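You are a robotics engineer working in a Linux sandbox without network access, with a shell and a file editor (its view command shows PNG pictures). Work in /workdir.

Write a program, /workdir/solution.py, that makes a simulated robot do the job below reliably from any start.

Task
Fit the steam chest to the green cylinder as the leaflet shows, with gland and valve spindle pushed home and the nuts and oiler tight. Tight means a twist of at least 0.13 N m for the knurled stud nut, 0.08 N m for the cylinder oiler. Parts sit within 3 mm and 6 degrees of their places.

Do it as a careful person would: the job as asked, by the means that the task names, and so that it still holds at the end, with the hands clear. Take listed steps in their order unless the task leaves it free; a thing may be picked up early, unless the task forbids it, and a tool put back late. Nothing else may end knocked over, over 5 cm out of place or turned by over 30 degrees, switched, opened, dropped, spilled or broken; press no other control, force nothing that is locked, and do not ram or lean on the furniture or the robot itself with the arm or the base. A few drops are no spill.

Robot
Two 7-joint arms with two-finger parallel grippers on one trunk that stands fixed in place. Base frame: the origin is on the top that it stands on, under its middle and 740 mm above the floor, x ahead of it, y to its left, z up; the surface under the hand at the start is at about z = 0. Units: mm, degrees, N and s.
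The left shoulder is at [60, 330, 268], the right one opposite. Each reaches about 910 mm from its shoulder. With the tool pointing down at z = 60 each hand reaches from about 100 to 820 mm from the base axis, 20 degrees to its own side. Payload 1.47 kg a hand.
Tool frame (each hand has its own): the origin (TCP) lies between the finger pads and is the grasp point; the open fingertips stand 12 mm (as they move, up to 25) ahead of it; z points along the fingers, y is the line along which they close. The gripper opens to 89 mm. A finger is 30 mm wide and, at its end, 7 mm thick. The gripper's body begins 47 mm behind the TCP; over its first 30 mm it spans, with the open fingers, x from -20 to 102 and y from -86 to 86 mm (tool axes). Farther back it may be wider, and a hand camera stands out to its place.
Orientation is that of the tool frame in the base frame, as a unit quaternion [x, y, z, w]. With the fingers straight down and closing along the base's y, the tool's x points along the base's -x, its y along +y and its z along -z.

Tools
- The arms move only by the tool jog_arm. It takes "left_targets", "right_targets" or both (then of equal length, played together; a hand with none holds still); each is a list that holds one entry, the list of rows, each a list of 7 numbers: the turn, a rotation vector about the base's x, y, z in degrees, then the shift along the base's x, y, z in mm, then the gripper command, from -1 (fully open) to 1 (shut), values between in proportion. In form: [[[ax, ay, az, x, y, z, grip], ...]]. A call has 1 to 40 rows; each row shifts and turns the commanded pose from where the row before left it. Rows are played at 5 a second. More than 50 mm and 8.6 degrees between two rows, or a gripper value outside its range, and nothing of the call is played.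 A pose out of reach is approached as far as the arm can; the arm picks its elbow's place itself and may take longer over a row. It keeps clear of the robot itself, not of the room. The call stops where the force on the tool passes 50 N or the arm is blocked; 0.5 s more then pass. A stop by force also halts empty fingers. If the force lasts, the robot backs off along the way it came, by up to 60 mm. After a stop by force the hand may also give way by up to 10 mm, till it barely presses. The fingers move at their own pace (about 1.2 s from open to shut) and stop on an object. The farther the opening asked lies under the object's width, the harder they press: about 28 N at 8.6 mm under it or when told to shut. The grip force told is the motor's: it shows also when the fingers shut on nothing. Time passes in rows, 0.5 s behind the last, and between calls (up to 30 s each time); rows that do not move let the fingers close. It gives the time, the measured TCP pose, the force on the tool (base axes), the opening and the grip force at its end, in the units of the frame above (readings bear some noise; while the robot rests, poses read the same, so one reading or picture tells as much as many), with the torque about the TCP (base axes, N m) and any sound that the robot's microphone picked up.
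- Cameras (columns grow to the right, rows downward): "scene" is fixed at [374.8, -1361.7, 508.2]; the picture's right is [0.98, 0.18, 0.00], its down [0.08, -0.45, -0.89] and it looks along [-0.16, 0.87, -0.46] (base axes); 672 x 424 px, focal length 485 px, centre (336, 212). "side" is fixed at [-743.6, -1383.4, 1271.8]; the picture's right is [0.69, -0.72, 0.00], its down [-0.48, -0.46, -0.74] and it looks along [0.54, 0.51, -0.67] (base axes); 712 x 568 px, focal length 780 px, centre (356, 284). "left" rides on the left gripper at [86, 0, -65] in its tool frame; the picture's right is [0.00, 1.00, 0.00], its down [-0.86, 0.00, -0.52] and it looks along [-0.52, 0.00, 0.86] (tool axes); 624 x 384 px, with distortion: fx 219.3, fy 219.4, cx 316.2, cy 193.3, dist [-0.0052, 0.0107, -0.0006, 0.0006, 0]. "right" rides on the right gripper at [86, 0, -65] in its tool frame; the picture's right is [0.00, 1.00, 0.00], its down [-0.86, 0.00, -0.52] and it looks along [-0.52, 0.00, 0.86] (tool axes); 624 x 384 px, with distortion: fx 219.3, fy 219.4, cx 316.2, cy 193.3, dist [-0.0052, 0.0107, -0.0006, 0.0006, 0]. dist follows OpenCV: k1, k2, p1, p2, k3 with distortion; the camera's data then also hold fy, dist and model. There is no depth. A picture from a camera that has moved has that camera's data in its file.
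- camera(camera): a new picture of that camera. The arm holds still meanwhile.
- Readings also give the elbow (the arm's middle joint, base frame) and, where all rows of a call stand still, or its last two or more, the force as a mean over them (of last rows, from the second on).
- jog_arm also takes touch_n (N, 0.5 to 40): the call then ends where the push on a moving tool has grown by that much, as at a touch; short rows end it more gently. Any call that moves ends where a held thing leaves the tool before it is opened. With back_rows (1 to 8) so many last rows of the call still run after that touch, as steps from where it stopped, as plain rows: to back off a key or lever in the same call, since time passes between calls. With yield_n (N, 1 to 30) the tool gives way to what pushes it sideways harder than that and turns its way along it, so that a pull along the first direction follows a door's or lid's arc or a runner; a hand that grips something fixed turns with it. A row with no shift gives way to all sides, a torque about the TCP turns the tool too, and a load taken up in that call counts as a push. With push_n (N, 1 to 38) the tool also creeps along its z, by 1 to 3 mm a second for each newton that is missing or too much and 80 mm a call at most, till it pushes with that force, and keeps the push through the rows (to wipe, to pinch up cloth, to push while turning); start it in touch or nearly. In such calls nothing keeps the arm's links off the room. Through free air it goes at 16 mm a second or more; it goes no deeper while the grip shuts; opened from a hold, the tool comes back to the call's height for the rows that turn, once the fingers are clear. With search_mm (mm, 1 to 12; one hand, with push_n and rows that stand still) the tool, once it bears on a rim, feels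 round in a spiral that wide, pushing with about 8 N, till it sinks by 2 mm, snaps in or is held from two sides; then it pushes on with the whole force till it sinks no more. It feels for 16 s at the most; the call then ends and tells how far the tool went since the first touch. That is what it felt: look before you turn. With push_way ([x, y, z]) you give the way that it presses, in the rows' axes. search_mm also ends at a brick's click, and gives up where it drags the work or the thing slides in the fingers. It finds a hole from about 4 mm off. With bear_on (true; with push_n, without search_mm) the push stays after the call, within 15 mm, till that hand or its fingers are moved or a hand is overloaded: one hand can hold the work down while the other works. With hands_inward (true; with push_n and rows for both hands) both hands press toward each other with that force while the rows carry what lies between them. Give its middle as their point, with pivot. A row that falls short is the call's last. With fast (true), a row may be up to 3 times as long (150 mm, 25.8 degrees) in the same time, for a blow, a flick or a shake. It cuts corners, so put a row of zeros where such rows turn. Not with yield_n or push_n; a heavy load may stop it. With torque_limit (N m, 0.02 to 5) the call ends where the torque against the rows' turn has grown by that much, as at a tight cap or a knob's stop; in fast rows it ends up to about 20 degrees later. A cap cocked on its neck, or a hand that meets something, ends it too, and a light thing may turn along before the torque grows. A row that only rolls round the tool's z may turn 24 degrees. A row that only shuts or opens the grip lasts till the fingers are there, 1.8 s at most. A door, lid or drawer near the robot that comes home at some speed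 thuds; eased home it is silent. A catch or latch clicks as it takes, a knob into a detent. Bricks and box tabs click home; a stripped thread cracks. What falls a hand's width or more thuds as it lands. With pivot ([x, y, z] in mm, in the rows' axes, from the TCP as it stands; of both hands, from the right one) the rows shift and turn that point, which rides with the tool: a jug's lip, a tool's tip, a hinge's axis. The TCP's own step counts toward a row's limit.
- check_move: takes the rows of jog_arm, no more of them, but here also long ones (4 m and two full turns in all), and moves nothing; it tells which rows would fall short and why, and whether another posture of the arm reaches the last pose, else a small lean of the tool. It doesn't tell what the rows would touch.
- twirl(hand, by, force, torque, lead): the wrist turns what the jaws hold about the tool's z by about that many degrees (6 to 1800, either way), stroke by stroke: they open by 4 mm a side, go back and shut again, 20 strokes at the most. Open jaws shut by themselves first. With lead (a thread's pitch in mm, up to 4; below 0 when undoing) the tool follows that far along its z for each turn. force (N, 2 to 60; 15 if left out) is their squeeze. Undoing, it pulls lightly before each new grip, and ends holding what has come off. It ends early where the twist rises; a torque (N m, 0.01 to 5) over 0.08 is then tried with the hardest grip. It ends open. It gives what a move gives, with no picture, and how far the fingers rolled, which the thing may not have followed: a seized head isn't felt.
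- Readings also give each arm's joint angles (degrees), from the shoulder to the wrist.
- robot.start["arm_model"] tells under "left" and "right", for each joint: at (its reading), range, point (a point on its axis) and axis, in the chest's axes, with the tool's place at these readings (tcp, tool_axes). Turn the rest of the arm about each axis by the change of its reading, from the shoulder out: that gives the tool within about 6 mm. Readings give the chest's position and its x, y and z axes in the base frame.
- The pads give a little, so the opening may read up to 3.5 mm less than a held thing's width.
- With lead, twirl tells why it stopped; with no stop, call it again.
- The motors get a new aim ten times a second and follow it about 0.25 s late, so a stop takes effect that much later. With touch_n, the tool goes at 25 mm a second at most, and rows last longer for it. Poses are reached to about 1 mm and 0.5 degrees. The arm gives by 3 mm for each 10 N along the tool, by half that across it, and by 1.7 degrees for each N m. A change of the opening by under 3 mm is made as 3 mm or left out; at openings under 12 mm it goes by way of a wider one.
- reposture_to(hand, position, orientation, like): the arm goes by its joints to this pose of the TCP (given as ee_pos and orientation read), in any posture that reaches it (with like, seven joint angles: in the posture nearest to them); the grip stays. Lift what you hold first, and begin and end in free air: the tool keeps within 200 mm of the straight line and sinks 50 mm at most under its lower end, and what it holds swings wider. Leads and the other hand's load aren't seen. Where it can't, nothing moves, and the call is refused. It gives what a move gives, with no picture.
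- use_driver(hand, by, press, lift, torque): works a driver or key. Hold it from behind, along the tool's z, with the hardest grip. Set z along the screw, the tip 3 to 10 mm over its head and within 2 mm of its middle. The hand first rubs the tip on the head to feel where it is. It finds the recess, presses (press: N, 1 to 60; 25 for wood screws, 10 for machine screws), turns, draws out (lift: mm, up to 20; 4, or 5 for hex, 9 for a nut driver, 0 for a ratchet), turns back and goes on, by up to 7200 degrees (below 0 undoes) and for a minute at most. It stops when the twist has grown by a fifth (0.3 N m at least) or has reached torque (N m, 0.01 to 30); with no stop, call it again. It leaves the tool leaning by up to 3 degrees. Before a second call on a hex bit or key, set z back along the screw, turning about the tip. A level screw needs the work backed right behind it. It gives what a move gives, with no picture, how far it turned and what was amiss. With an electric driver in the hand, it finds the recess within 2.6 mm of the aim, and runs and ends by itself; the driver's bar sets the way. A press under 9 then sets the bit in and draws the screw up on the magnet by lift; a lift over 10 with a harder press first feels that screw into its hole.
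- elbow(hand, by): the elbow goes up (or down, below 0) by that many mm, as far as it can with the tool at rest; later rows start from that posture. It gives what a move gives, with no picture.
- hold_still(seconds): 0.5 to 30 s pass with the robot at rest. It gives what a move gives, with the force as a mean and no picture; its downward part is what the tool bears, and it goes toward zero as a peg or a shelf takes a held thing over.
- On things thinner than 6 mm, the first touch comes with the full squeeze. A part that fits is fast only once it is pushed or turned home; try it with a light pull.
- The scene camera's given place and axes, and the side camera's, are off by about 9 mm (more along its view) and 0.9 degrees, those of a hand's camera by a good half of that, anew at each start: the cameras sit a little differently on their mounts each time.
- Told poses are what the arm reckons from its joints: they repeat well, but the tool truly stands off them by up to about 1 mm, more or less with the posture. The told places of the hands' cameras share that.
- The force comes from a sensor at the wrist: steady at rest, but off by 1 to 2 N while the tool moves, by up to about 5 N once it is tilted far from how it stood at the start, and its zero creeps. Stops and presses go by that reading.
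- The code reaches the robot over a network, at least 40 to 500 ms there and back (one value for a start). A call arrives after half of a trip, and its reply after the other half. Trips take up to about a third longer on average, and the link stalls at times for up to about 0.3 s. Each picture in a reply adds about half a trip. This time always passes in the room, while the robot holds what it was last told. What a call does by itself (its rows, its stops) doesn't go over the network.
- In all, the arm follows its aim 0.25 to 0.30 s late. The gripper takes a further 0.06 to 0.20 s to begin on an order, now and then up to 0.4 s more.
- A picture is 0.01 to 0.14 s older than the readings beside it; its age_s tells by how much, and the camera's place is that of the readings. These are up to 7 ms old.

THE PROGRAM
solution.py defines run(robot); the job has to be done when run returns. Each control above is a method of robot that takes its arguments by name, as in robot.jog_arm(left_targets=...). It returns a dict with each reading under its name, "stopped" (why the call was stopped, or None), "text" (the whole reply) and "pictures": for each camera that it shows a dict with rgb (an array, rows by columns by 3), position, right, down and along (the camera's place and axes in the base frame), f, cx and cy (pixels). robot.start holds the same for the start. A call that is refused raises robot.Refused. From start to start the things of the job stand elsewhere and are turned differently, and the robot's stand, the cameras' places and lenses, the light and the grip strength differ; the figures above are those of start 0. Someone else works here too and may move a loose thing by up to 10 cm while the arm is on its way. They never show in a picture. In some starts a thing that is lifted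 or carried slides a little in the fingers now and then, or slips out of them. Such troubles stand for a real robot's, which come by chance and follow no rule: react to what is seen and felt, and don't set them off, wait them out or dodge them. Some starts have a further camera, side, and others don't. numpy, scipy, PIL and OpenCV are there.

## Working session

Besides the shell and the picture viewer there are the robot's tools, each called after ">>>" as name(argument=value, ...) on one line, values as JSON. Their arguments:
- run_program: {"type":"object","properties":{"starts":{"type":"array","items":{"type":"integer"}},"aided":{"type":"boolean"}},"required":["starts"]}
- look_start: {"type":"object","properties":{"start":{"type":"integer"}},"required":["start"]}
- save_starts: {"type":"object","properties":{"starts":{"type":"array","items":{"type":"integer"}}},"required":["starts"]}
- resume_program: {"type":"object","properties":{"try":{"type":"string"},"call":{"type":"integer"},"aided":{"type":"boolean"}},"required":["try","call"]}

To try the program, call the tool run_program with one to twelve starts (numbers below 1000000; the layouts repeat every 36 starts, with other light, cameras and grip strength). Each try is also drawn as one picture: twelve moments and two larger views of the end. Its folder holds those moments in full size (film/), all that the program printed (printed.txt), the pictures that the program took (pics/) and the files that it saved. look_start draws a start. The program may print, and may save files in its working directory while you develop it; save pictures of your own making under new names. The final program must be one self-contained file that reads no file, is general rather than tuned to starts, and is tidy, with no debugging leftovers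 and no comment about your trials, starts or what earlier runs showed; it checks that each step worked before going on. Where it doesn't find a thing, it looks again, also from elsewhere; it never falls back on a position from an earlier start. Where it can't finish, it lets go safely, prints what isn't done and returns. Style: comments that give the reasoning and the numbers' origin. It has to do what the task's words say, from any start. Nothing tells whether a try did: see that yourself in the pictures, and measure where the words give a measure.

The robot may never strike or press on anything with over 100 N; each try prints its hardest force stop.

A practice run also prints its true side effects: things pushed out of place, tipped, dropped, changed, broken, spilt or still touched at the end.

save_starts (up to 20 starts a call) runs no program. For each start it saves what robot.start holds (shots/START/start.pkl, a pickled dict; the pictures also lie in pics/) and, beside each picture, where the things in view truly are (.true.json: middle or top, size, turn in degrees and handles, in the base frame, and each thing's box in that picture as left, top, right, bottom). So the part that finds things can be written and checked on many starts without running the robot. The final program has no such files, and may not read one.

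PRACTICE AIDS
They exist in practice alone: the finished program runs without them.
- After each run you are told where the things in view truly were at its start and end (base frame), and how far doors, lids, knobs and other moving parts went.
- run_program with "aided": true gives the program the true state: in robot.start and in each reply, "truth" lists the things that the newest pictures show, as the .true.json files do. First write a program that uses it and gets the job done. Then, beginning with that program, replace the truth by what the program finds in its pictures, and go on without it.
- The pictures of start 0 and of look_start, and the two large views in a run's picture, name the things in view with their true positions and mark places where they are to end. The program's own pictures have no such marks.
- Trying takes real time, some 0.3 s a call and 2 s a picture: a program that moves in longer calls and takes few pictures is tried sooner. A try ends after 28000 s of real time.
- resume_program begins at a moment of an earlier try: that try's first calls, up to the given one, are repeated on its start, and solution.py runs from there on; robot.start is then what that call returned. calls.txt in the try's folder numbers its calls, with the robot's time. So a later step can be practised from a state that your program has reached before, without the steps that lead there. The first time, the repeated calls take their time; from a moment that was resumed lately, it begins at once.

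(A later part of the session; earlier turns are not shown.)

```bash
cd /workdir; cat src/c_find.py
```

```text
# ------------------------------------------------------------------------------------------
# Finding the parts
# ------------------------------------------------------------------------------------------
COUNTS = {"cylinder": 1, "gasket": 2, "valve": 1, "chest": 1, "gland": 1, "spindle": 1,
          "cover": 1, "nut": 4, "oiler": 1}
KEY_COLOUR = {"cylinder": "steel", "gasket": "copper", "valve": "bronze", "chest": "steel",
              "gland": "brass", "spindle": "steel", "cover": "green", "nut": "brass",
              "oiler": "brass"}
STANDS = {"gasket": "rack", "spindle": "rest"}


def lying(kind, pitch=0, roll=0):
    """A part's pose when it lies on the mat, tipped that way."""
    at = pose(pitch=pitch, roll=roll)
    return moved(at, -apply(at, SHAPES[kind].corners)[:, 2].min() * Z)


# How each part can lie, and after how many degrees of yaw it looks the same again. The first
# way is the one in which it is laid out; it may come to lie in the others later.
RESTING = {
    "cylinder": [(pose(), 360)],
    "gasket": [(pose(20 * Z), 180), (pose(), 180)],
    "valve": [(pose(), 180), (lying("valve", roll=90), 360), (lying("valve", 90), 360),
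              (lying("valve", roll=180), 180)],
    "chest": [(pose(), 180)],
    "gland": [(lying("gland"), 360), (lying("gland", 90), 60)],
    "spindle": [(pose(25 * Z), 360), (lying("spindle", -2.5), 360)],
    "cover": [(pose(), 180)],
    "nut": [(pose(), 1), (lying("nut", 90), 180)],
    "oiler": [(lying("oiler", 86), 360), (pose(), 1)],
}


def scale(view, thing):
    """Pixels per millimetre at a thing."""
    return view.focal[0] / max(apply(inv(view.camera), thing.centre)[2], 30)


def silhouette(view, thing, unhidden, border):
    """A thing drawn on a cutout of the picture with a border of some millimetres: the colours'
    numbers, which of those pixels show, and the cutout's slices."""
    pixels = view.pixels(apply(thing.pose, thing.shape.corners))
    border = border * scale(view, thing) + 2
    low = np.clip(pixels.min(0) - border, 0, view.size - 1).astype(int)
    high = np.clip(pixels.max(0) + border, low + 1, view.size).astype(int)
    canvas = np.zeros((high - low)[::-1], np.uint8)
    view.paint(thing, canvas, low)
    cutout = slice(low[1], high[1]), slice(low[0], high[0])
    return canvas, unhidden[cutout], cutout


def likeness(view, thing, unhidden):
    """How well a thing's colours fill its outline and end there, from 0 to 1. Small patches
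    count for more than their area, as it is they that tell one end from the other."""
    canvas, shows, cutout = silhouette(view, thing, unhidden, 6)
    total, weights = 0.0, 1e-6
    for number, colour in enumerate(COLOURS[1:], 2):
        mine = shows & (canvas == number)
        if mine.any():
            seen, area = view.colours[colour][cutout], mine.sum()
            spilt = seen[shows & (canvas == 0)].sum() * (colour == KEY_COLOUR.get(thing.kind))
            total += np.sqrt(area) * seen[mine].sum() / (area + spilt)
            weights += np.sqrt(area)
    return float(total / weights)


def share_in_sight(view, thing, unhidden):
    pixels = view.pixels(apply(thing.pose, thing.shape.skin))
    inside = view.inside(pixels, 1)
    column, row = pixels[inside].round().astype(int).T
    return unhidden[row, column].sum() / len(pixels)


def on_our_mat(view, thing, unhidden):
    """The other kits on the bench and the leaflet's drawings have the same colours, but
    they are not surrounded by the blue mat."""
    canvas, shows, cutout = silhouette(view, thing, unhidden, 25)
    around = shows & (canvas == 0)
    return around.any() and view.colours["mat"][cutout][around].mean() > 0.3


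def blobs(view, colour, unhidden):
    """The middle and the area of each patch of a colour."""
    mask = ((view.colours[colour] > 0.4) & unhidden).astype(np.uint8)
    _, _, stats, middles = cv2.connectedComponentsWithStats(mask)
    return [(middle, area) for middle, area in zip(middles[1:], stats[1:, 4]) if area > 30]


def lay_on(view, thing, middle, unhidden):
    """Shift a thing along the bench until its key colour has its middle at a pixel. Returns
    the area that this colour then covers."""
    area = 0
    for _ in range(2):
        canvas, shows, cutout = silhouette(view, thing, unhidden, 0)
        rows, columns = np.nonzero(shows & (canvas == COLOURS.index(KEY_COLOUR[thing.kind]) + 1))
        area = len(rows)
        if area:
            now = columns.mean() + cutout[1].start, rows.mean() + cutout[0].start
            level = thing.centre[2]
            thing.pose = moved(thing.pose, view.on_level(middle, level) - view.on_level(now, level))
    return area


def nudge(view, thing, unhidden):
    """Shift and turn a thing for as long as its colours fit better."""
    step, best = 0.08 * thing.shape.radius, likeness(view, thing, unhidden)
    for own_shift, yaw in ((X, 0), (Y, 0), (ORIGIN, 4), (X, 0), (Y, 0)):
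        for sign in (-1, 1):
            for _ in range(5):
                shift = turn(heading(thing.pose[:, 0]) * Z) @ own_shift * step * sign
                trial = thing.at(pose(thing.centre + shift, sign * yaw) @ pose(-thing.centre)
                                 @ thing.pose)
                score = likeness(view, trial, unhidden)
                if score <= best:
                    break
                best, thing.pose = score, trial.pose


def sliding(thing, shift=2.0, degrees=3.0, rise=0.0):
    """The motions of a thing that rests on something level, in the form that fit_edges takes."""
    back, middle = thing.pose[:3, :3].T, thing.shape.middle
    up = back @ Z
    return np.array([np.r_[shift * back @ X, ORIGIN], np.r_[shift * back @ Y, ORIGIN],
                     np.r_[rise * up, ORIGIN],
                     np.r_[np.radians(degrees) * np.cross(middle, up), degrees * up]]).T


def sharpen(view, thing, others=()):
    """Take a thing's pose from where its colours put it to where its edges are."""
    pixel = 1 / scale(view, thing)
    reach = 3 * pixel + 0.06 * thing.shape.radius
    view.scan(thing, lattice((X, reach, 0.75 * pixel), (Y, reach, 0.75 * pixel)),
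              lattice((Z, 9, 3)), others)
    fit_edges([view], {thing: sliding(thing)}, others, reaches=(2, 1.5))


def stand_agrees(view, thing, known):
    """A gasket or the spindle lies raised if, and only if, there is wood under it."""
    if thing.kind not in STANDS:
        return True
    level = RESTING[thing.kind][0][0][2, 3]
    stand = Thing(STANDS[thing.kind], pose((*thing.pose[:2, 3], level), heading(thing.pose[:, 0])))
    return (likeness(view, stand, view.unhidden([thing, *known])) > 0.25) == on_stand(thing)


def on_stand(thing):
    return thing.kind in STANDS and 15 < thing.pose[2, 3] < 30


def find(view, kinds, known=(), as_laid_out=False):
    """The parts of these kinds that a view shows, other than the known things. A true match
    scores 1.3 to 1.9 for colours and edges together; chance matches stay below."""
    unhidden, found = view.unhidden(known), []
    patches = {colour: blobs(view, colour, unhidden) for colour in map(KEY_COLOUR.get, kinds)}
    for kind in kinds:
        for (middle, area), (way, (resting, period)) in itertools.product(
                patches[KEY_COLOUR[kind]], enumerate(RESTING[kind][:1 if as_laid_out else None])):
            centre = apply(resting, SHAPES[kind].middle)
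            spot = view.on_level(middle, centre[2])
            tries = [Thing(kind, pose(spot, yaw) @ pose(-centre) @ resting)
                     for yaw in range(0, period, 8 if kind == "spindle" else 15)]
            if norm(spot - view.camera[:3, 3]) > 520 \
                    or not 0.35 < lay_on(view, tries[0], middle, unhidden) / area < 3.5:
                continue
            for thing in tries[1:]:
                lay_on(view, thing, middle, unhidden)
            tries.sort(key=lambda thing: -likeness(view, thing, unhidden))
            if likeness(view, tries[0], unhidden) < 0.3 or not on_our_mat(view, tries[0], unhidden):
                continue
            # The colours of the likeliest may fit nearly as well when turned; the edges decide.
            turned = [t for t in tries if norm(difference(t.pose, tries[0].pose)[1]) > 50]
            for thing in [tries[0]] + turned[:1]:
                nudge(view, thing, unhidden)
                sharpen(view, thing, known)
                colours, edges = likeness(view, thing, unhidden), view.support(thing, known)
                thing.score = colours + edges - 0.05 * (way > 0)
                thing.colours, thing.edges = colours, edges
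                if thing.score > 1.1 and edges > 0.35 and stand_agrees(view, thing, known) \
                        and share_in_sight(view, thing, unhidden) > 0.6:
                    found.append(thing)
    return best_apart(found)


def overlap(a, b):
    """Whether one thing's middle lies within the other, or within 8 mm of it."""
    def within(thing, point):
        own, corners = apply(inv(thing.pose), point), thing.shape.corners
        return (own > corners.min(0) - 8).all() and (own < corners.max(0) + 8).all()
    return within(a, np.r_[b.centre[:2], a.centre[2]]) or within(b, np.r_[a.centre[:2], b.centre[2]])


def best_apart(things):
    """Of things that claim the same spot, only the one with the best score. A piece of a large
    part can pass for a small part, so size counts too."""
    kept = []
    for thing in sorted(things, key=lambda t: -t.score - 0.004 * t.shape.radius):
        if not any(overlap(thing, other) for other in kept):
            kept.append(thing)
    return kept


def rod_end(views, cylinder):
    """1 if the piston rod is at the cylinder's +x end, -1 if at the other. It leaves the end
    cover through a brass nut."""
    votes = sum(end * view.sample("brass", apply(cylinder.pose, [(63 * end, 0, 51)])).sum()
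                for view in views for end in (-1, 1))
    return 1 if votes >= 0 else -1


def bore_end(view, chest, others=()):
    """1 if the view shows the chest's bore at its +x end, -1 if at the other, 0 if it can't
    tell. The bore is a grey patch, 12.4 mm wide, in one of the two green end faces."""
    eye = apply(inv(chest.pose), view.camera[:3, 3])
    end = int(np.sign(eye[0]))
    middle = np.array([end * PLATE[0], 0, 13])
    bore, beside = (apply(chest.pose, [middle + (0, y, z) for y in ys for z in (-2, 0, 2)])
                    for ys in ((-3, 0, 3), (-16, -13, 13, 16)))
    height = 12.4 * end * unit(eye - middle)[0] * scale(view, chest)
    if height < 4 or not view.shows(np.vstack([bore, beside]),
                                    [other for other in others if other is not chest]).all():
        return 0
    bore, beside = view.sample("green", bore).mean(), view.sample("green", beside).mean()
    return 0 if beside < 0.8 else end if bore < 0.4 else -end if bore > 0.9 else 0


def map_the_rest(views, things):
    """Heights, on Ground's grid, of what stands on the bench besides the known things.

    Whatever no view shows as bare mat is an obstacle. The large pale ones are leaflets, which
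    lean back from their front edge and rise by 1.4 mm for each millimetre. The others are
    pieces of other kits, about 30 mm high."""
    cell = 5
    grid = np.moveaxis(np.indices(Ground.SIZE // cell), 0, -1) * cell + Ground.CORNER + cell / 2
    points = np.dstack([grid, np.zeros(grid.shape[:2])])
    looked_at, blue, green, pale = np.zeros((4, *grid.shape[:2]), np.uint8)
    for view in views:
        pixels = view.pixels(points)
        column, row = np.moveaxis(np.clip(pixels.round().astype(int), 0, view.size - 1), -1, 0)
        shows = view.inside(pixels) & view.unhidden()[row, column] \
            & (norm(points - view.camera[:3, 3], axis=2) < 640)
        looked_at |= shows
        for seen, colour in ((blue, "mat"), (green, "green"), (pale, "steel")):
            mask = cv2.erode((view.colours[colour] > 0.4).astype(np.uint8), np.ones((3, 3)))
            _, labels, stats, _ = cv2.connectedComponentsWithStats(mask)
            seen |= shows & ((labels > 0) & (stats[labels, 4] > 1500))[row, column]
    known = (Ground(things).height(points) > 0).astype(np.uint8)
    # Closing by 100 mm bridges the drawings; opening by as much leaves nothing but leaflets.
    paper = cv2.morphologyEx(pale & ~blue & ~known & (grid[..., 0] > 280), cv2.MORPH_CLOSE,
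                             np.ones((21, 21))) & ~blue
    paper = cv2.morphologyEx(paper, cv2.MORPH_OPEN, np.ones((15, 21)))
    heights = np.minimum(1.4 * cell * np.cumsum(np.maximum.accumulate(paper), 0), 200)
    # A part also hides a strip of mat beside it, which is no obstacle.
    pieces = looked_at & ~blue & ~green & ~cv2.dilate(known, np.ones((11, 11)))
    pieces = cv2.morphologyEx(pieces, cv2.MORPH_OPEN, np.ones((3, 3))) * (grid[..., 0] > 0)
    heights = np.maximum(cv2.dilate(heights, np.ones((3, 3))), 30 * pieces)
    return np.kron(heights, np.ones((cell, cell))).astype(np.float32)
```

```bash
cd /workdir; cat src/d_motion.py
```

```text
# ------------------------------------------------------------------------------------------
# Moving the arms
# ------------------------------------------------------------------------------------------
class Setback(Exception):
    """A step did not go as planned. It may be tried again."""


class Dropped(Setback):
    """What the hand held has left the fingers."""


DOWN = pose(pitch=180)


def tool_pose(xyz, yaw, lean=0, roll=0):
    """Fingers down. At yaw 0 the camera is on the side of -x; a lean lowers the camera."""
    return pose(xyz, yaw, -lean, roll) @ DOWN


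def attitude(tool):
    """Yaw, lean and roll, as tool_pose takes them."""
    m = tool @ DOWN
    return np.degrees([np.arctan2(m[1, 0], m[0, 0]), np.arcsin(np.clip(m[2, 0], -1, 1)),
                       np.arctan2(m[2, 1], m[2, 2])])


class Ground:
    """The height of all that stands on the bench, on a millimetre grid. The hands come from
    above, so this is all that is needed to keep them clear."""
    CORNER, SIZE = np.array([-300, -1300]), np.array([1200, 2600])
    RING = np.array([(0, 0)] + [(np.cos(a), np.sin(a)) for a in np.arange(8) * np.pi / 4])

    def __init__(self, things, heights=None):
        self.z = np.zeros(self.SIZE, np.float32)
        solids = [apply(t.pose, corners) for t in things for _, corners, _ in t.shape.solids]
        for corners in sorted(solids, key=lambda c: c[:, 2].max()):
            cells = ((corners[:, :2] - self.CORNER)[:, ::-1] * 16).astype(np.int32)
            cv2.fillConvexPoly(self.z, cv2.convexHull(cells), corners[:, 2].max(), shift=4)
        if heights is not None:
            np.maximum(self.z, heights, out=self.z)

    def height(self, points, margin=0):
        """The greatest height within margin of each point."""
        cells = points[..., None, :2] + margin * self.RING - self.CORNER + 0.5
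        i, j = np.moveaxis(np.clip(cells, 0, self.SIZE - 1).astype(int), -1, 0)
        return self.z[i, j].max(-1)

    def room(self, points, margin):
        """How far the points may sink, if they keep margin away from things sideways."""
        return (points[..., 2] - self.height(points, margin)).min(-1)


class Arm:
    CRUISE = 200        # an empty hand's height: 25 mm of finger and 15 to spare over the oiler

    def __init__(self, robot, side):
        self.robot, self.side, self.reply = robot, side, robot.start
        model = robot.start["arm_model"][side]
        self.shoulder = np.add(robot.start["chest position"], model["point"][0])
        self.roll_sign = np.sign(np.dot(model["axis"][6], model["tool_axes"][2]))
        self.told_mount = inv(self.tool) @ camera_pose(robot.start["pictures"][side])
        self.mount_error, self.calibrated = np.eye(4), False
        self.mat_colour = np.array([-0.25, 0, 4.4])     # as View.colours last measured it
        self.aim, self.landings = self.tool, 1      # the pose that the motors were last told
        self.opening = FULL_OPENING
        self.holding = self.in_hand = None          # a Thing, and its pose in the tool frame
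        self.taken_from = None                      # where that lay before
        self.way_out = None                         # from a seat: the pose to withdraw to
        self.parked = False

    @property
    def tool(self):
        rotation = Rotation.from_quat(self.reply[self.side + "_orientation"]).as_matrix()
        return rigid(rotation, self.reply[self.side + "_ee_pos"])

    @property
    def width(self):
        return self.reply[self.side + "_width"]

    @property
    def force(self):
        return np.array(self.reply[self.side + "_force"], float)

    @property
    def twist(self):
        """The torque on the tool about its own z."""
        return float(np.dot(self.reply[self.side + "_wrist_torque"], self.tool[:3, 2]))

    @property
    def roll(self):
        """The last joint's angle, counted about the tool's z."""
        return self.roll_sign * self.reply[self.side + "_joint angles"][6]

    def look(self):
        return View(self.robot.camera(camera=self.side)["pictures"][self.side], self)

    def rows(self, start, poses, step, angle):
        grip = float(np.clip(1 - 2 * self.opening / FULL_OPENING, -1, 1))
        rows = []
        for a, b in zip([start] + poses, poses):
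            shift, degrees = difference(a, b)
            count = max(1, int(np.ceil(max(norm(shift) / step, norm(degrees) / angle) - 1e-6)))
            rows += [[*map(float, np.r_[degrees, shift] / count), grip]] * count
        return rows

    def take_reply(self, reply, touching):
        """Keep track of the commanded pose. The joints move in steps, so single readings
        scatter by 0.3 mm about it; in free air their running mean tells it better."""
        self.reply, self.parked = reply, False
        shift, degrees = difference(self.aim, self.tool)
        fell_short = not touching and (norm(shift) > 4 or norm(degrees) > 2)
        if reply["stopped"] or fell_short:
            self.aim, self.landings = self.tool, 0
        elif not touching:
            self.landings = min(self.landings + 1, 5)
            self.aim = moved(self.aim, shift / self.landings, degrees / self.landings)
        if self.holding:
            self.holding.pose = self.tool @ self.in_hand
            if "left the tool" in (reply["stopped"] or ""):
                raise Dropped(f"the {self.holding.kind} slipped out of the fingers")
        if "passed its limit" in (reply["stopped"] or ""):
            raise Setback("the hand met something")
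        if fell_short and not reply["stopped"]:
            raise Setback("the arm fell short of its aim")

    def move(self, *poses, step=40, angle=8, touching=False, **options):
        """Go through the poses in straight lines. Returns why the call ended early, or None."""
        rows = self.rows(self.aim, list(poses), step, angle)
        for first in range(0, len(rows), 40):
            for row in rows[first:first + 40]:
                self.aim = moved(self.aim, row[3:6], row[:3])
            reply = self.robot.jog_arm(**{self.side + "_targets": [rows[first:first + 40]]},
                                       **options)
            self.take_reply(reply, touching)
            if reply["stopped"]:
                return reply["stopped"]
        return None

    def shift(self, by, **options):
        return self.move(moved(self.aim, by), **options)

    def press(self, rows=3, **options):
        """Let the tool creep on under the robot's own force control."""
        self.move(*[self.aim] * rows, touching=True, **options)
        self.aim, self.landings = self.tool, 0

    def grip(self, opening):
        self.opening = float(np.clip(opening, 0, FULL_OPENING))
        self.move(self.aim, touching=True)

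    def rolled(self, degrees):
        """Poses that turn the tool about its own z."""
        count = int(abs(degrees) / 24) + 1
        return [self.aim @ pose(yaw=degrees * (i + 1) / count) for i in range(count)]

    def can_follow(self, poses):
        """Ask the robot whether the arm reaches all of these poses, one after the other."""
        for step in (60, 120, 240):     # check_move takes long rows, but no more than 40
            kept = [self.aim]
            for here, following in zip(poses, poses[1:]):
                (shift, degrees), onward = difference(kept[-1], here), difference(here, following)
                corner = min(norm(shift), norm(onward[0])) > 3 and \
                    angle_between(shift, onward[0]) > 50
                if corner or norm(shift) + 2 * norm(degrees) > step:
                    kept.append(here)
            if len(kept) <= 40:
                rows = self.rows(self.aim, kept[1:] + poses[-1:], 1e4, 180)
                try:
                    reply = self.robot.check_move(**{self.side + "_targets": [rows]})
                except self.robot.Refused:
                    return False
                return "fall short" not in reply["text"]
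        return False

    def usual_roll(self, tool):
        """About where the last joint stands at a pose, with the elbow up."""
        return wrap(heading(tool[:3, 3] - self.shoulder) + 180 - attitude(tool)[0])

    def out_in_the_open(self, place):
        """A place moved ahead until the hand can turn freely there: 260 mm from the arm's
        own column, 200 mm from the other arm's and from the pole at the origin."""
        place = np.array(place, float)
        x, y = self.shoulder[:2]
        for column_x, column_y, radius in ((x, y, 260), (x, -y, 200), (0, 0, 200)):
            if abs(place[1] - column_y) < radius:
                place[0] = max(place[0], column_x + np.sqrt(radius ** 2
                                                            - (place[1] - column_y) ** 2))
        return place

    def routes(self, start, roll, goal, ground, body, cruise=0):
        """Ways from start to goal, one for each way round that the wrist may have: each is a
        list of poses and the wrist's roll at its end. The hand leaves the columns before it
        turns, and keeps its body (points in the tool frame) 15 mm clear of the ground."""
        a, b = (np.r_[m[:3, 3], attitude(m)] for m in (start, goal))
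        usual = roll + wrap(self.usual_roll(start) - roll)
        swing = wrap(heading(b[:3] - self.shoulder) - heading(a[:3] - self.shoulder))
        final = self.usual_roll(goal)
        finals = [f for f in (final, final - 360 * np.sign(final)) if abs(f) < 215]
        for final in sorted(finals, key=lambda f: abs(f - usual) * (abs(f) < 185) + 9 * abs(f)
                            * (abs(f) >= 185)):
            b[3] = a[3] + swing - (final - usual)
            turning = abs(b[3] - a[3]) > 30
            stops, open_legs = [a, b], []
            if turning or norm(b[:2] - a[:2]) > 110:
                leave, enter = self.out_in_the_open(a), self.out_in_the_open(b)
                upright = [g * (1, 1, 1, 1, 0, 0) if turning and abs(g[4]) > 20 else g
                           for g in (leave, enter)]
                stops, open_legs = [a, leave, *upright, enter, b], [1, 2, 3]
            places, in_the_open = [a], [False]
            for leg, (p, q) in enumerate(zip(stops, stops[1:])):
                count = int(np.ceil(max(norm((q - p)[:2]) / 36, norm((q - p)[3:]) / 7.6)))
                for t in np.arange(1, count + 1) / max(count, 1):
                    place = p + (q - p) * t
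                    places.append(self.out_in_the_open(place) if leg in open_legs else place)
                    in_the_open.append(leg in open_legs)
            places = np.array(places)
            places[:, 2] = self.heights(places, np.array(in_the_open), a[2], b[2], ground, body,
                                        cruise)
            poses = [tool_pose(p[:3], *p[3:]) for p in places]
            yield poses[int(places[0, 2] < a[2] + 1):] + [goal] * int(
                places[-1, 2] > b[2] + 0.01 or len(places) == 1), final

    @staticmethod
    def heights(places, in_the_open, first, last, ground, body, cruise):
        """The tool's height along a way. The arm cuts corners by some 30 mm, so it rises that
        much ahead of a high thing, and it does not dip between two of them."""
        run = np.r_[0, np.cumsum(norm(np.diff(places[:, :2], axis=0), axis=1))]
        needed = np.array([15 - ground.room(apply(tool_pose(p[:3] * (1, 1, 0), *p[3:]), body), 15)
                           for p in places])
        apart = np.abs(run[:, None] - run)
        z = (needed - 1.5 * np.maximum(apart - 36, 0)).max(1)
        z[[0, -1]] = needed[[0, -1]]
        climb = np.minimum(first + 1.5 * run, last + 1.5 * (run[-1] - run))
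        z = np.maximum(z, np.where(in_the_open, np.minimum(climb, cruise), 0))
        z = np.maximum(z, np.maximum(first - 1.2 * run, last - 1.2 * (run[-1] - run)))
        return np.minimum(np.maximum.accumulate(z), np.maximum.accumulate(z[::-1])[::-1])

    def body(self, load=None):
        """Points on the hand, and on a load (a Thing in the tool frame)."""
        points = hand_shape(round(self.opening)).skin
        if load is None and self.holding:
            load = self.holding.at(self.in_hand)
        return points if load is None else np.vstack([points, apply(load.pose, load.shape.skin)])

    def travel(self, goal, ground, then=()):
        """Go to a pose over whatever lies between; False if the arm can't, or can't go on to
        the poses in then. A load is carried low, so that it can't fall far."""
        cruise = 0 if self.holding else self.CRUISE
        for poses, _ in self.routes(self.aim, self.roll, goal, ground, self.body(), cruise):
            if self.can_follow(poses + list(then)):
                stopped = self.move(*poses, step=49, angle=8.5)
                if stopped:
                    raise Setback(stopped)
                return True
        return False

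    def strain(self, tool):
        """How awkward a pose is likely to be for this arm; infinite if it is out of reach.
        The last joint lies 247 mm behind the TCP and reaches 724 mm from the shoulder."""
        wrist = apply(tool, (0, 0, -247)) - self.shoulder
        radius = norm(wrist[:2])
        stretch = np.hypot(radius - 76, wrist[2]) + 76
        if stretch > 730 or radius < 150:
            return np.inf
        return (0.3 * max(0, 250 - radius) + 0.3 * max(0, stretch - 620) + 0.02 * radius
                + 0.6 * max(0, abs(self.usual_roll(tool)) - 140))
```

```bash
cd /workdir; cat src/e_plan.py
```

```text
# ------------------------------------------------------------------------------------------
# Choosing a grip
# ------------------------------------------------------------------------------------------
def patch(xs=(0,), ys=(0,), zs=(0,)):
    return np.array(list(itertools.product(xs, ys, zs)), float)


# A hold is a closing direction and a width, the points where the pads may bear (all in the
# part's frame), and how far the pad has to reach beyond such a point for it to count.
Hold = collections.namedtuple("Hold", "across width points reach")
HOLDS = {
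    "gasket": [Hold(Y, 58, patch(xs=range(-42, 43, 2)), 2.5)],
    "valve": [Hold(Y, 28, patch(xs=range(-14, 15, 2), zs=range(7, 22, 2)), 1),
              Hold(X, 30, patch(ys=range(-13, 14, 2), zs=range(7, 22, 2)), 1)],
    "chest": [Hold(Y, 58, patch(xs=range(-42, 43, 3), zs=range(9, 26, 3)), 1)],
    "gland": [Hold(across, 23, patch(xs=range(1, 14)), 4) for across in Shape.spokes(X, 6)[:3]],
    "spindle": [Hold(Y, 15, patch(xs=range(1, 24)), 4)],
    "cover": [Hold(Y, 58, patch(xs=range(-42, 43, 2), zs=(3, 4.5, 6)), 1)],
    "nut": [Hold(across, 17.6, patch(zs=range(3, 12)), 1) for across in Shape.spokes(Z, 12)[:6]],
    "oiler": [Hold(across, 25.6, patch(zs=range(17, 31)), 3)
              for across in Shape.spokes(Z, 12)[:6]],
}
LEANS = (0, 10, -10, 20, -20, 30, -30, 43, -43, 55, -55)
HOVER = 55      # from this far above a grip, the camera sees the part ahead of the fingers

# The grip is the tool's pose in the part's frame. The part has to be let go lift above its
# goal if the fingers would otherwise touch down first.
Plan = collections.namedtuple("Plan", "arm grip width opening goal lift")


@functools.lru_cache(maxsize=None)
def finger_points(*openings):
    """The leading edges of the fingers, at each of some openings."""
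    rim = [(x, y, 0) for x in (-15, -7.5, 0, 7.5, 15) for y in (0, 7)]
    rim += [(x, 14, -8) for x in (-12, 0, 12)]
    rim += [(x, y, z) for x in (-15, 15) for y in (0, 7) for z in (-6, -12, -20, -30)]
    return np.array([(x, side * (opening / 2 + y), tip_reach(opening) + z)
                     for opening in openings for side in (-1, 1) for x, y, z in rim])


def pad_places(hold, frame, centred):
    """Ways to shift the tool from a frame so that the pads bear well, and what each costs."""
    points = apply(inv(frame), hold.points)[:, ::2]
    slides, depths = (a.ravel() for a in np.meshgrid([0] if centred else np.arange(-24, 25, 2.0),
                                                    np.arange(-8, 18, 1.0)))
    bears = (np.abs(points[:, 0] - slides[:, None]) <= 15 - hold.reach / 2) \
        & (points[:, 1] <= depths[:, None] - hold.reach + 0.01)
    share = bears / np.maximum(bears.sum(1, keepdims=True), 1)
    middle = share @ points
    # What keeps a part from swinging between the pads is the length along which they bear.
    length = np.sqrt(12 * np.maximum((share @ points ** 2 - middle ** 2).sum(1), 1e-6))
    cost = (150 / length + 12 * (1 - bears.sum(1) / max(bears.sum(1).max(), 1)) + 0.1 * depths
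            + 0.3 * np.abs(middle[:, 0] - slides) + 0.5 * np.abs(middle[:, 0]))
    good = length > 5
    return np.c_[slides, 0 * slides, depths - tip_reach(hold.width)][good], cost[good]


def complete_plan(arm, thing, hold, frame, goal, ground, screwed):
    """The best place for the pads that leaves the hand clear at both ends, with its cost."""
    shifts, cost = pad_places(hold, frame, screwed)
    width, start, end = hold.width, thing.pose @ frame, goal @ frame
    # A gasket is gripped past its underside, so it has to fall the last bit along the studs.
    fall = 9 if thing.kind == "gasket" else 0
    lift = 1.5 - ground.room(apply(end, finger_points(width, width + 8) + shifts[:, None]), 2.5)
    for gap, extra in ((7, 0), (4, 10)):
        points = finger_points(width, width + gap, width + 2 * gap) + shifts[:, None]
        clear = (ground.room(apply(start, points), 0.5 * gap) >= 1.5) & (lift <= fall + 0.01)
        if clear.any():
            best = np.where(clear, cost, np.inf).argmin()
            grip = frame @ pose(shifts[best])
            body = hand_shape(round(width + 2 * gap)).skin
            body = body[body[:, 2] < -25]
            if min(ground.room(apply(at @ grip, body), 5) for at in (thing.pose, goal)) > 5:
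                return cost[best] + extra, Plan(arm, grip, width, width + 2 * gap, goal,
                                                max(lift[best], 0))
    return np.inf, None


def plans(arms, thing, goals, ground, screwed=False):
    """Ways to take a part and bring it to one of the goals, each a pose with a cost, without
    letting go in between; the best first. One to be screwed on is gripped along its axis."""
    queue = []
    for hold, side, lean in itertools.product(HOLDS[thing.kind], (-1, 1), LEANS):
        across = side * thing.pose[:3, :3] @ hold.across
        start = tool_pose(apply(thing.pose, hold.points.mean(0)), heading(across) - 90, lean)
        frame = inv(thing.pose) @ start
        if abs(across[2]) > 0.2 or screwed and frame[2, 2] > -0.999:
            continue
        # Leaning back from the spindle's head, the camera can see its tip.
        blind = thing.kind == "spindle" and frame[0, 2] > -0.3 or 0
        blind = blind or thing.kind == "spindle" and frame[0, 0] < 0
        for arm in arms:
            effort = 12 if arm.parked else min(10, 0.2 * norm(difference(arm.aim, start)[1]))
            effort += arm.strain(start) + 0.3 * abs(lean) + 35 * blind + 0.3 * hold.width
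            for goal, extra in goals if effort < np.inf else ():
                end = goal @ frame
                if abs(end[2, 1]) < 0.1 and end[2, 2] < -0.5:
                    cost = effort + extra + arm.strain(end) + 0.3 * angle_between(end[:3, 2], -Z)
                    queue.append((cost, len(queue), None, (arm, thing, hold, frame, goal)))
    heapq.heapify(queue)
    while queue and queue[0][0] < np.inf:
        cost, number, plan, draft = heapq.heappop(queue)
        if plan:
            yield plan
        else:
            extra, plan = complete_plan(*draft, ground, screwed)
            heapq.heappush(queue, (cost + extra, number, plan, None))
```

```bash
cd /workdir; cat src/f_job.py
```

```text
# ------------------------------------------------------------------------------------------
# Knowing where things are, and moving them about
# ------------------------------------------------------------------------------------------
class Bench:
    """The two arms, and what is known of the things before them."""

    def __init__(self, robot):
        self.left, self.right = self.arms = [Arm(robot, "left"), Arm(robot, "right")]
        self.columns = [Thing("column", pose(foot * (1, 1, 0)))
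                        for foot in (self.left.shoulder, self.right.shoulder, ORIGIN)]
        self.cylinder = None
        self.parts = []
        self.stands = {}        # for a gasket or the spindle: the wood that it lies or lay on
        self.heights = None     # of the leaflet and the other kits
        self.bore_known = False

    def assembly(self):
        return [self.cylinder] + [part for part in self.parts if part.seat is not None]

    def loose(self, kind=None):
        return [part for part in self.parts if part.seat is None and kind in (None, part.kind)
                and not any(part is arm.holding for arm in self.arms)]

    def ground(self, without=None, columns=False):
        things = self.assembly() + self.loose() + list(self.stands.values()) + self.columns * columns
        return Ground([thing for thing in things if thing not in (None, without)], self.heights)

    def park(self, arm):
        """Out to the arm's own side, clear of the other arm wherever that may work."""
        side = np.sign(arm.shoulder[1])
        if not arm.parked:
            arm.opening = FULL_OPENING
            self.go(arm, tool_pose((160, 690 * side, 300), 180 + 60 * side))
            arm.parked = True

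    def use(self, arm):
        self.park(self.left if arm is self.right else self.right)

    def go(self, arm, goal, then=()):
        if not arm.travel(goal, self.ground(), then):
            raise Setback(f"the {arm.side} arm finds no way")

    # ---- looking -------------------------------------------------------------------------
    def survey(self, x=330, z=250):
        """Pictures of the whole mat from above, every 230 mm. The kit lies within about half
        a metre of the cylinder, which stands before the robot."""
        views, middle = [], self.cylinder and self.cylinder.pose[1, 3]
        for arm, side in ((self.left, 1), (self.right, -1)):
            for y in side * np.array([115, 345, 575, 805]):
                far = abs(y) > 400 and side > 0 if middle is None else abs(y - middle) > 600
                self.use(arm)
                arm.opening = FULL_OPENING
                if not far and arm.travel(tool_pose((x, y, z), 180 + 90 * side, -20), self.ground()):
                    views.append(arm.look())
                    for cylinder in find(views[-1], ["cylinder"]) if middle is None else ():
                        middle = cylinder.pose[1, 3] if cylinder.score > 1.3 else None
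        return views

    def take_stock(self, views, as_laid_out):
        """The loose parts are those that the views show best, as many as the kit has left."""
        found = []
        for view in views:
            for part in find(view, list(HOLDS), self.assembly(), as_laid_out):
                part.score += 0.4 * share_in_sight(view, part, view.unhidden(self.assembly())) \
                    - norm(part.centre - view.camera[:3, 3]) / 1500
                if abs(part.centre[1] - self.cylinder.pose[1, 3]) < 620:
                    found.append(part)
        self.parts = [part for part in self.parts if part.seat is not None]
        self.bore_known = False
        for part in best_apart(found):
            if sum(other.kind == part.kind for other in self.parts) < COUNTS[part.kind]:
                self.parts.append(part)
                self.now_lies(part, part.pose)
        heights = map_the_rest(views, self.assembly() + self.parts + list(self.stands.values()))
        self.heights = heights if as_laid_out else np.minimum(self.heights, heights)

    def now_lies(self, part, at):
        part.pose = at
        if on_stand(part):
            self.stands[part] = Thing(STANDS[part.kind], at)

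    def set_up(self):
        """Find the cylinder and the parts, and calibrate both cameras on them."""
        views = []
        for x in (330, 220, 420):
            views += self.survey(x)
            if self.cylinder is None:
                found = best_apart([thing for view in views for thing in find(view, ["cylinder"])])
                if not found:
                    continue
                self.cylinder = found[0]
                self.cylinder.pose = found[0].pose @ pose(yaw=90 - 90 * rod_end(views, found[0]))
                self.take_stock(views, True)
            for arm in (self.right, self.left):
                views += [] if arm.calibrated else self.calibrate(arm)
            self.take_stock(views, True)
            if len(self.parts) == sum(COUNTS.values()) - 1:
                return
        if self.cylinder is None:
            raise Setback("the cylinder is nowhere to be seen")

    def calibrate(self, arm):
        """Calibrate on the cylinder or, if that is far from this arm, on one of the plates.
        Returns the views taken."""
        def awkwardness(thing):
            return abs(norm((thing.pose[:3, 3] - arm.shoulder)[:2]) - 400) \
                - 150 * (thing is self.cylinder)

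        self.use(arm)
        plates = [part for part in self.loose() if part.kind in ("gasket", "chest", "cover")]
        for anchor in sorted([self.cylinder] + plates, key=awkwardness):
            views, away = [], heading(anchor.pose[:3, 3] - arm.shoulder)
            for yaw, aside in ((90, -40), (90, 40), (180, 0), (270, 0)):
                z = 160 if anchor is self.cylinder else anchor.centre[2] + 100
                tool = tool_pose((*anchor.pose[:2, 3], z), away + yaw) @ pose((-10, aside, 0))
                if arm.travel(self.clear_of_ground(arm, tool), self.ground()):
                    views.append(arm.look())
            before, copy = arm.mount_error, anchor.at(anchor.pose)
            if len(views) >= 3 and calibrate(views, copy) > 0.55:
                anchor.pose, arm.calibrated = copy.pose, True
                return views
            arm.mount_error = before
        raise Setback(f"the {arm.side} camera could not be calibrated")

    def clear_of_ground(self, arm, tool, room=10):
        """A tool pose, raised if need be until the hand and its load have that much room."""
        sink = self.ground().room(apply(tool, arm.body()), room)
        return moved(tool, max(0, room - sink) * Z)

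    def notice(self, view, wanted):
        """Follow up the loose parts around the wanted one: they may have been moved. Returns
        whether the view shows the wanted one."""
        known, seen = self.assembly(), []
        unhidden = view.unhidden(known)
        for part in self.loose():
            if norm(part.centre - wanted.centre) < 150 and share_in_sight(view, part, unhidden) > 0.6:
                copy = part.at(part.pose)
                sharpen(view, copy, known)
                colours, edges = likeness(view, copy, unhidden), view.support(copy, known)
                if colours + edges > 1.45 or edges > 0.85:
                    self.now_lies(part, copy.pose)
                    seen.append(part)
        missed = [part for part in self.loose() if part not in seen
                  and norm(part.centre - wanted.centre) < 260]
        for found in find(view, sorted({part.kind for part in missed}), known + seen):
            same = [part for part in self.loose(found.kind) if part not in seen]
            part = min(same, key=lambda p: norm(p.centre - found.centre), default=None)
            if part in missed and norm(part.centre - found.centre) < 150 and (
                    found.score > 1.3 or part is wanted and overlap(part, found)):
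                self.now_lies(part, found.pose)
                self.bore_known &= part.kind != "chest"
                seen.append(part)
        for chest in seen:
            end = bore_end(view, chest, known + self.loose()) if chest.kind == "chest" else 0
            if end:
                chest.pose, self.bore_known = chest.pose @ pose(yaw=90 - 90 * end), True
        return wanted in seen

    def views_of(self, point, sides):
        """Pictures of a point, each from one of the sides (headings from it to the camera),
        taken by whichever arm gets there more easily."""
        options = []
        for arm, side, lean in itertools.product(self.arms, sides, (0, -20, 20)):
            # The camera is then 200 mm away, and looks down at 50 degrees.
            tool = tool_pose(point, side + 180, lean) @ pose((40, 0, -90))
            options.append((arm.strain(tool) + 0.5 * abs(lean) + 15 * arm.parked, len(options),
                            arm, side, tool))
        done = []
        for strain, _, arm, side, tool in sorted(options):
            if strain < np.inf and side not in done:
                self.use(arm)
                arm.opening = FULL_OPENING
                if arm.travel(self.clear_of_ground(arm, tool), self.ground()):
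                    done.append(side)
                    yield arm.look()

    def look_for(self, part):
        """Look around where a part was last seen, and failing that over the whole mat."""
        for view in itertools.islice(self.views_of(part.centre, (0, 90, 180, 270)), 3):
            if self.notice(view, part):
                return
        self.take_stock(self.survey(), False)
        raise Setback(f"the {part.kind} was not where it had been")

    def find_bore(self, chest):
        ends = heading(chest.pose[:, 0]) + np.array([0, 180, 35, 215, -35, 145])
        for view in self.views_of(chest.centre, ends):
            if not self.notice(view, chest):
                self.look_for(chest)
            if self.bore_known:
                return
        raise Setback("neither end of the chest could be seen")

    # ---- handling ------------------------------------------------------------------------
    def pick_up(self, part, goals, screwed=False):
        """Take a part so that it can be brought to one of the goals. Returns the plan, or None
        if no arm has such a grip."""
        out_of_reach, seen_by = [], None
        for _ in range(6):
            if part.kind == "chest" and not self.bore_known:
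                self.find_bore(part)
                seen_by = None
            for plan in plans(self.arms, part, goals, self.ground(part, True), screwed):
                arm, tool = plan.arm, part.pose @ plan.grip
                hover = moved(tool, HOVER * Z)
                shift, degrees = difference(arm.aim, hover)
                if arm is seen_by and norm(shift) < 15 and norm(degrees) < 15:
                    self.grasp(plan, part, hover)
                    return plan
                if any(other is arm and norm(difference(at, tool)[1]) < 8
                       for other, at in out_of_reach):
                    continue
                self.use(arm)
                arm.opening = plan.opening
                if arm.travel(hover, self.ground(), [tool]):
                    break
                out_of_reach.append((arm, tool))
            else:
                return None
            seen_by = arm if self.notice(arm.look(), part) else self.look_for(part)
        raise Setback(f"the {part.kind} could not be made out from close by")

    def grasp(self, plan, part, hover):
        arm, tool = plan.arm, part.pose @ plan.grip
        arm.opening = plan.opening
        arm.move(hover)
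        arm.move(tool, step=4, touch_n=6)
        if norm(difference(arm.tool, tool)[0]) > 2.5:
            raise Setback(f"the fingers met something on the way to the {part.kind}")
        # The fingers press hardest from 8.6 mm under the width on.
        arm.grip(plan.width - 10 if plan.width > 24 else 0)
        if not -4.5 < arm.width - plan.width < 2:
            raise Setback(f"the fingers did not close on the {part.kind} as they should")
        arm.holding, arm.in_hand, arm.taken_from = part, inv(plan.grip), part.pose
        arm.move(moved(tool, 8 * Z), step=3)
        arm.move(moved(tool, 30 * Z), step=8)

    def measure_load(self, view):
        """Where the held part really is. It can slide between the pads and swing about the
        closing direction, but little else."""
        arm, part = view.arm, view.arm.holding
        part.pose, others = view.tool @ arm.in_hand, self.assembly()
        x, y, z = view.tool[:3, :3].T
        back, pads = arm.in_hand[:3, :3].T, apply(inv(arm.in_hand), tip_reach(arm.width) * Z)
        motions = np.array([np.r_[size * back @ way, ORIGIN] for size, way in
                            ((1.5, X), (0.4, Y), (0.8, Z))]
                           + [np.r_[np.radians(size) * np.cross(pads, back @ way), size * back @ way]
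                              for size, way in ((0.3, X), (0.8, Y), (0.4, Z))]).T
        view.scan(part, lattice((x, 3, 0.3), (y, 1.2, 0.3)), [ORIGIN], others)
        fit_edges([view], {part: motions}, others)
        if view.support(part, others) < 0.5:
            part.pose = view.tool @ arm.in_hand
            view.scan(part, lattice((x, 12, 0.7), (z, 10, 1)), lattice((y, 24, 3)), others)
            fit_edges([view], {part: 2 * motions}, others)
            if view.support(part, others) < 0.4:
                raise Setback(f"the {part.kind} can't be made out in the fingers")
        arm.in_hand = inv(view.tool) @ part.pose

    def let_go(self, arm):
        """Open by 5 mm a side, and lift the hand off."""
        arm.holding = arm.way_out = None
        arm.grip(arm.width + 12)
        arm.shift(10 * Z, step=4)
        arm.shift(35 * Z, step=15)

    def put_down(self, arm, goal):
        """Set the held part down at a pose on the bench."""
        part = arm.holding
        self.go(arm, moved(goal, 30 * Z) @ inv(arm.in_hand))
        self.measure_load(arm.look())
        tool = goal @ inv(arm.in_hand)
        arm.move(moved(tool, 5 * Z), step=5, touch_n=6)
        arm.move(moved(tool, -2 * Z), step=1, touch_n=2, touching=True)
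        self.let_go(arm)
        self.now_lies(part, goal)

    def recover(self, setback):
        """Bring both hands, empty, out into free air."""
        for arm in self.arms:
            part, arm.aim = arm.holding, arm.tool
            if part and not isinstance(setback, Dropped):
                if arm.way_out is not None:
                    arm.move(arm.way_out, step=2, touch_n=15, touching=True)
                    arm.way_out = None
                self.put_down(arm, arm.taken_from)
            elif not arm.parked:
                self.let_go(arm)
                if part:
                    part.pose = moved(part.pose, -apply(part.pose, part.shape.corners)[:, 2].min() * Z)
                    self.look_for(part)

    def free_spots(self, part):
        """Places with room for the fingers all round a part, in easy reach of the arm that
        works at the cylinder, and near to where the part is."""
        ground, y = self.ground(part), self.cylinder.pose[1, 3]
        spots = patch(range(200, 441, 20), y + np.arange(-300, 301, 20))
        radius = part.shape.radius + 45
        taken = np.max([ground.height(spots + r * way, 12) for r in np.arange(0, radius, 12)
                        for way in Shape.spokes(Z, 16)], 0)
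        tall = np.max([ground.height(spots + r * way, 20) for r in (60, 100, 140)
                       for way in Shape.spokes(Z, 16)], 0)
        columns = np.min([norm(spots - column.pose[:3, 3], axis=1) for column in self.columns], 0)
        cost = (20 * taken + 2 * tall + 3 * np.maximum(0, 290 - columns)
                + 0.5 * norm(spots - part.centre, axis=1))
        chosen = []
        for spot in spots[np.argsort(cost)]:
            if len(chosen) < 3 and all(norm(spot - other) > 90 for other in chosen):
                chosen.append(spot)
        return chosen

    def rearrange(self, part, goals, screwed):
        """Set a part down the right way up, where it can be gripped for its goals. If one move
        can't do that, move it out into the open or tip it part of the way."""
        ground, places = self.ground(part, True), []
        up = part.pose[2, :3]
        for (number, spot), (resting, period) in itertools.product(
                enumerate(self.free_spots(part)), RESTING[part.kind]):
            for yaw in range(0, 360, 30) if not on_stand(Thing(part.kind, resting)) else ():
                at = pose(spot, yaw) @ resting
                ready = next(plans(self.arms, part.at(at), goals[::len(goals) // 3 + 1], ground,
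                                   screwed), None)
                same_way_up = angle_between(at[2, :3], up) < 20
                places.append((at, 10 * number + (0 if ready else 150 + 50 * same_way_up)))
        plan = self.pick_up(part, places)
        if plan is None:
            raise Setback(f"neither arm can get at the {part.kind}")
        self.put_down(plan.arm, plan.goal)

    def fetch(self, kind, seats, screwed=False):
        """Get a part of this kind into a hand, ready for one of the seats. Returns the plan
        and that seat."""
        for x in (330, 220, 420):
            if not self.loose(kind):
                self.take_stock(self.survey(x, 210), False)
        if not self.loose(kind):
            raise Setback(f"no {kind} is to be seen")
        part = min(self.loose(kind), key=lambda p: norm(p.centre - self.cylinder.centre))
        goals = [(self.cylinder.pose @ seat, 0) for seat in seats]
        for _ in range(4):
            plan = self.pick_up(part, goals, screwed)
            if plan:
                return plan, inv(self.cylinder.pose) @ plan.goal
            self.rearrange(part, goals, screwed)
        raise Setback(f"there is no grip from which the {kind} can be fitted")
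```

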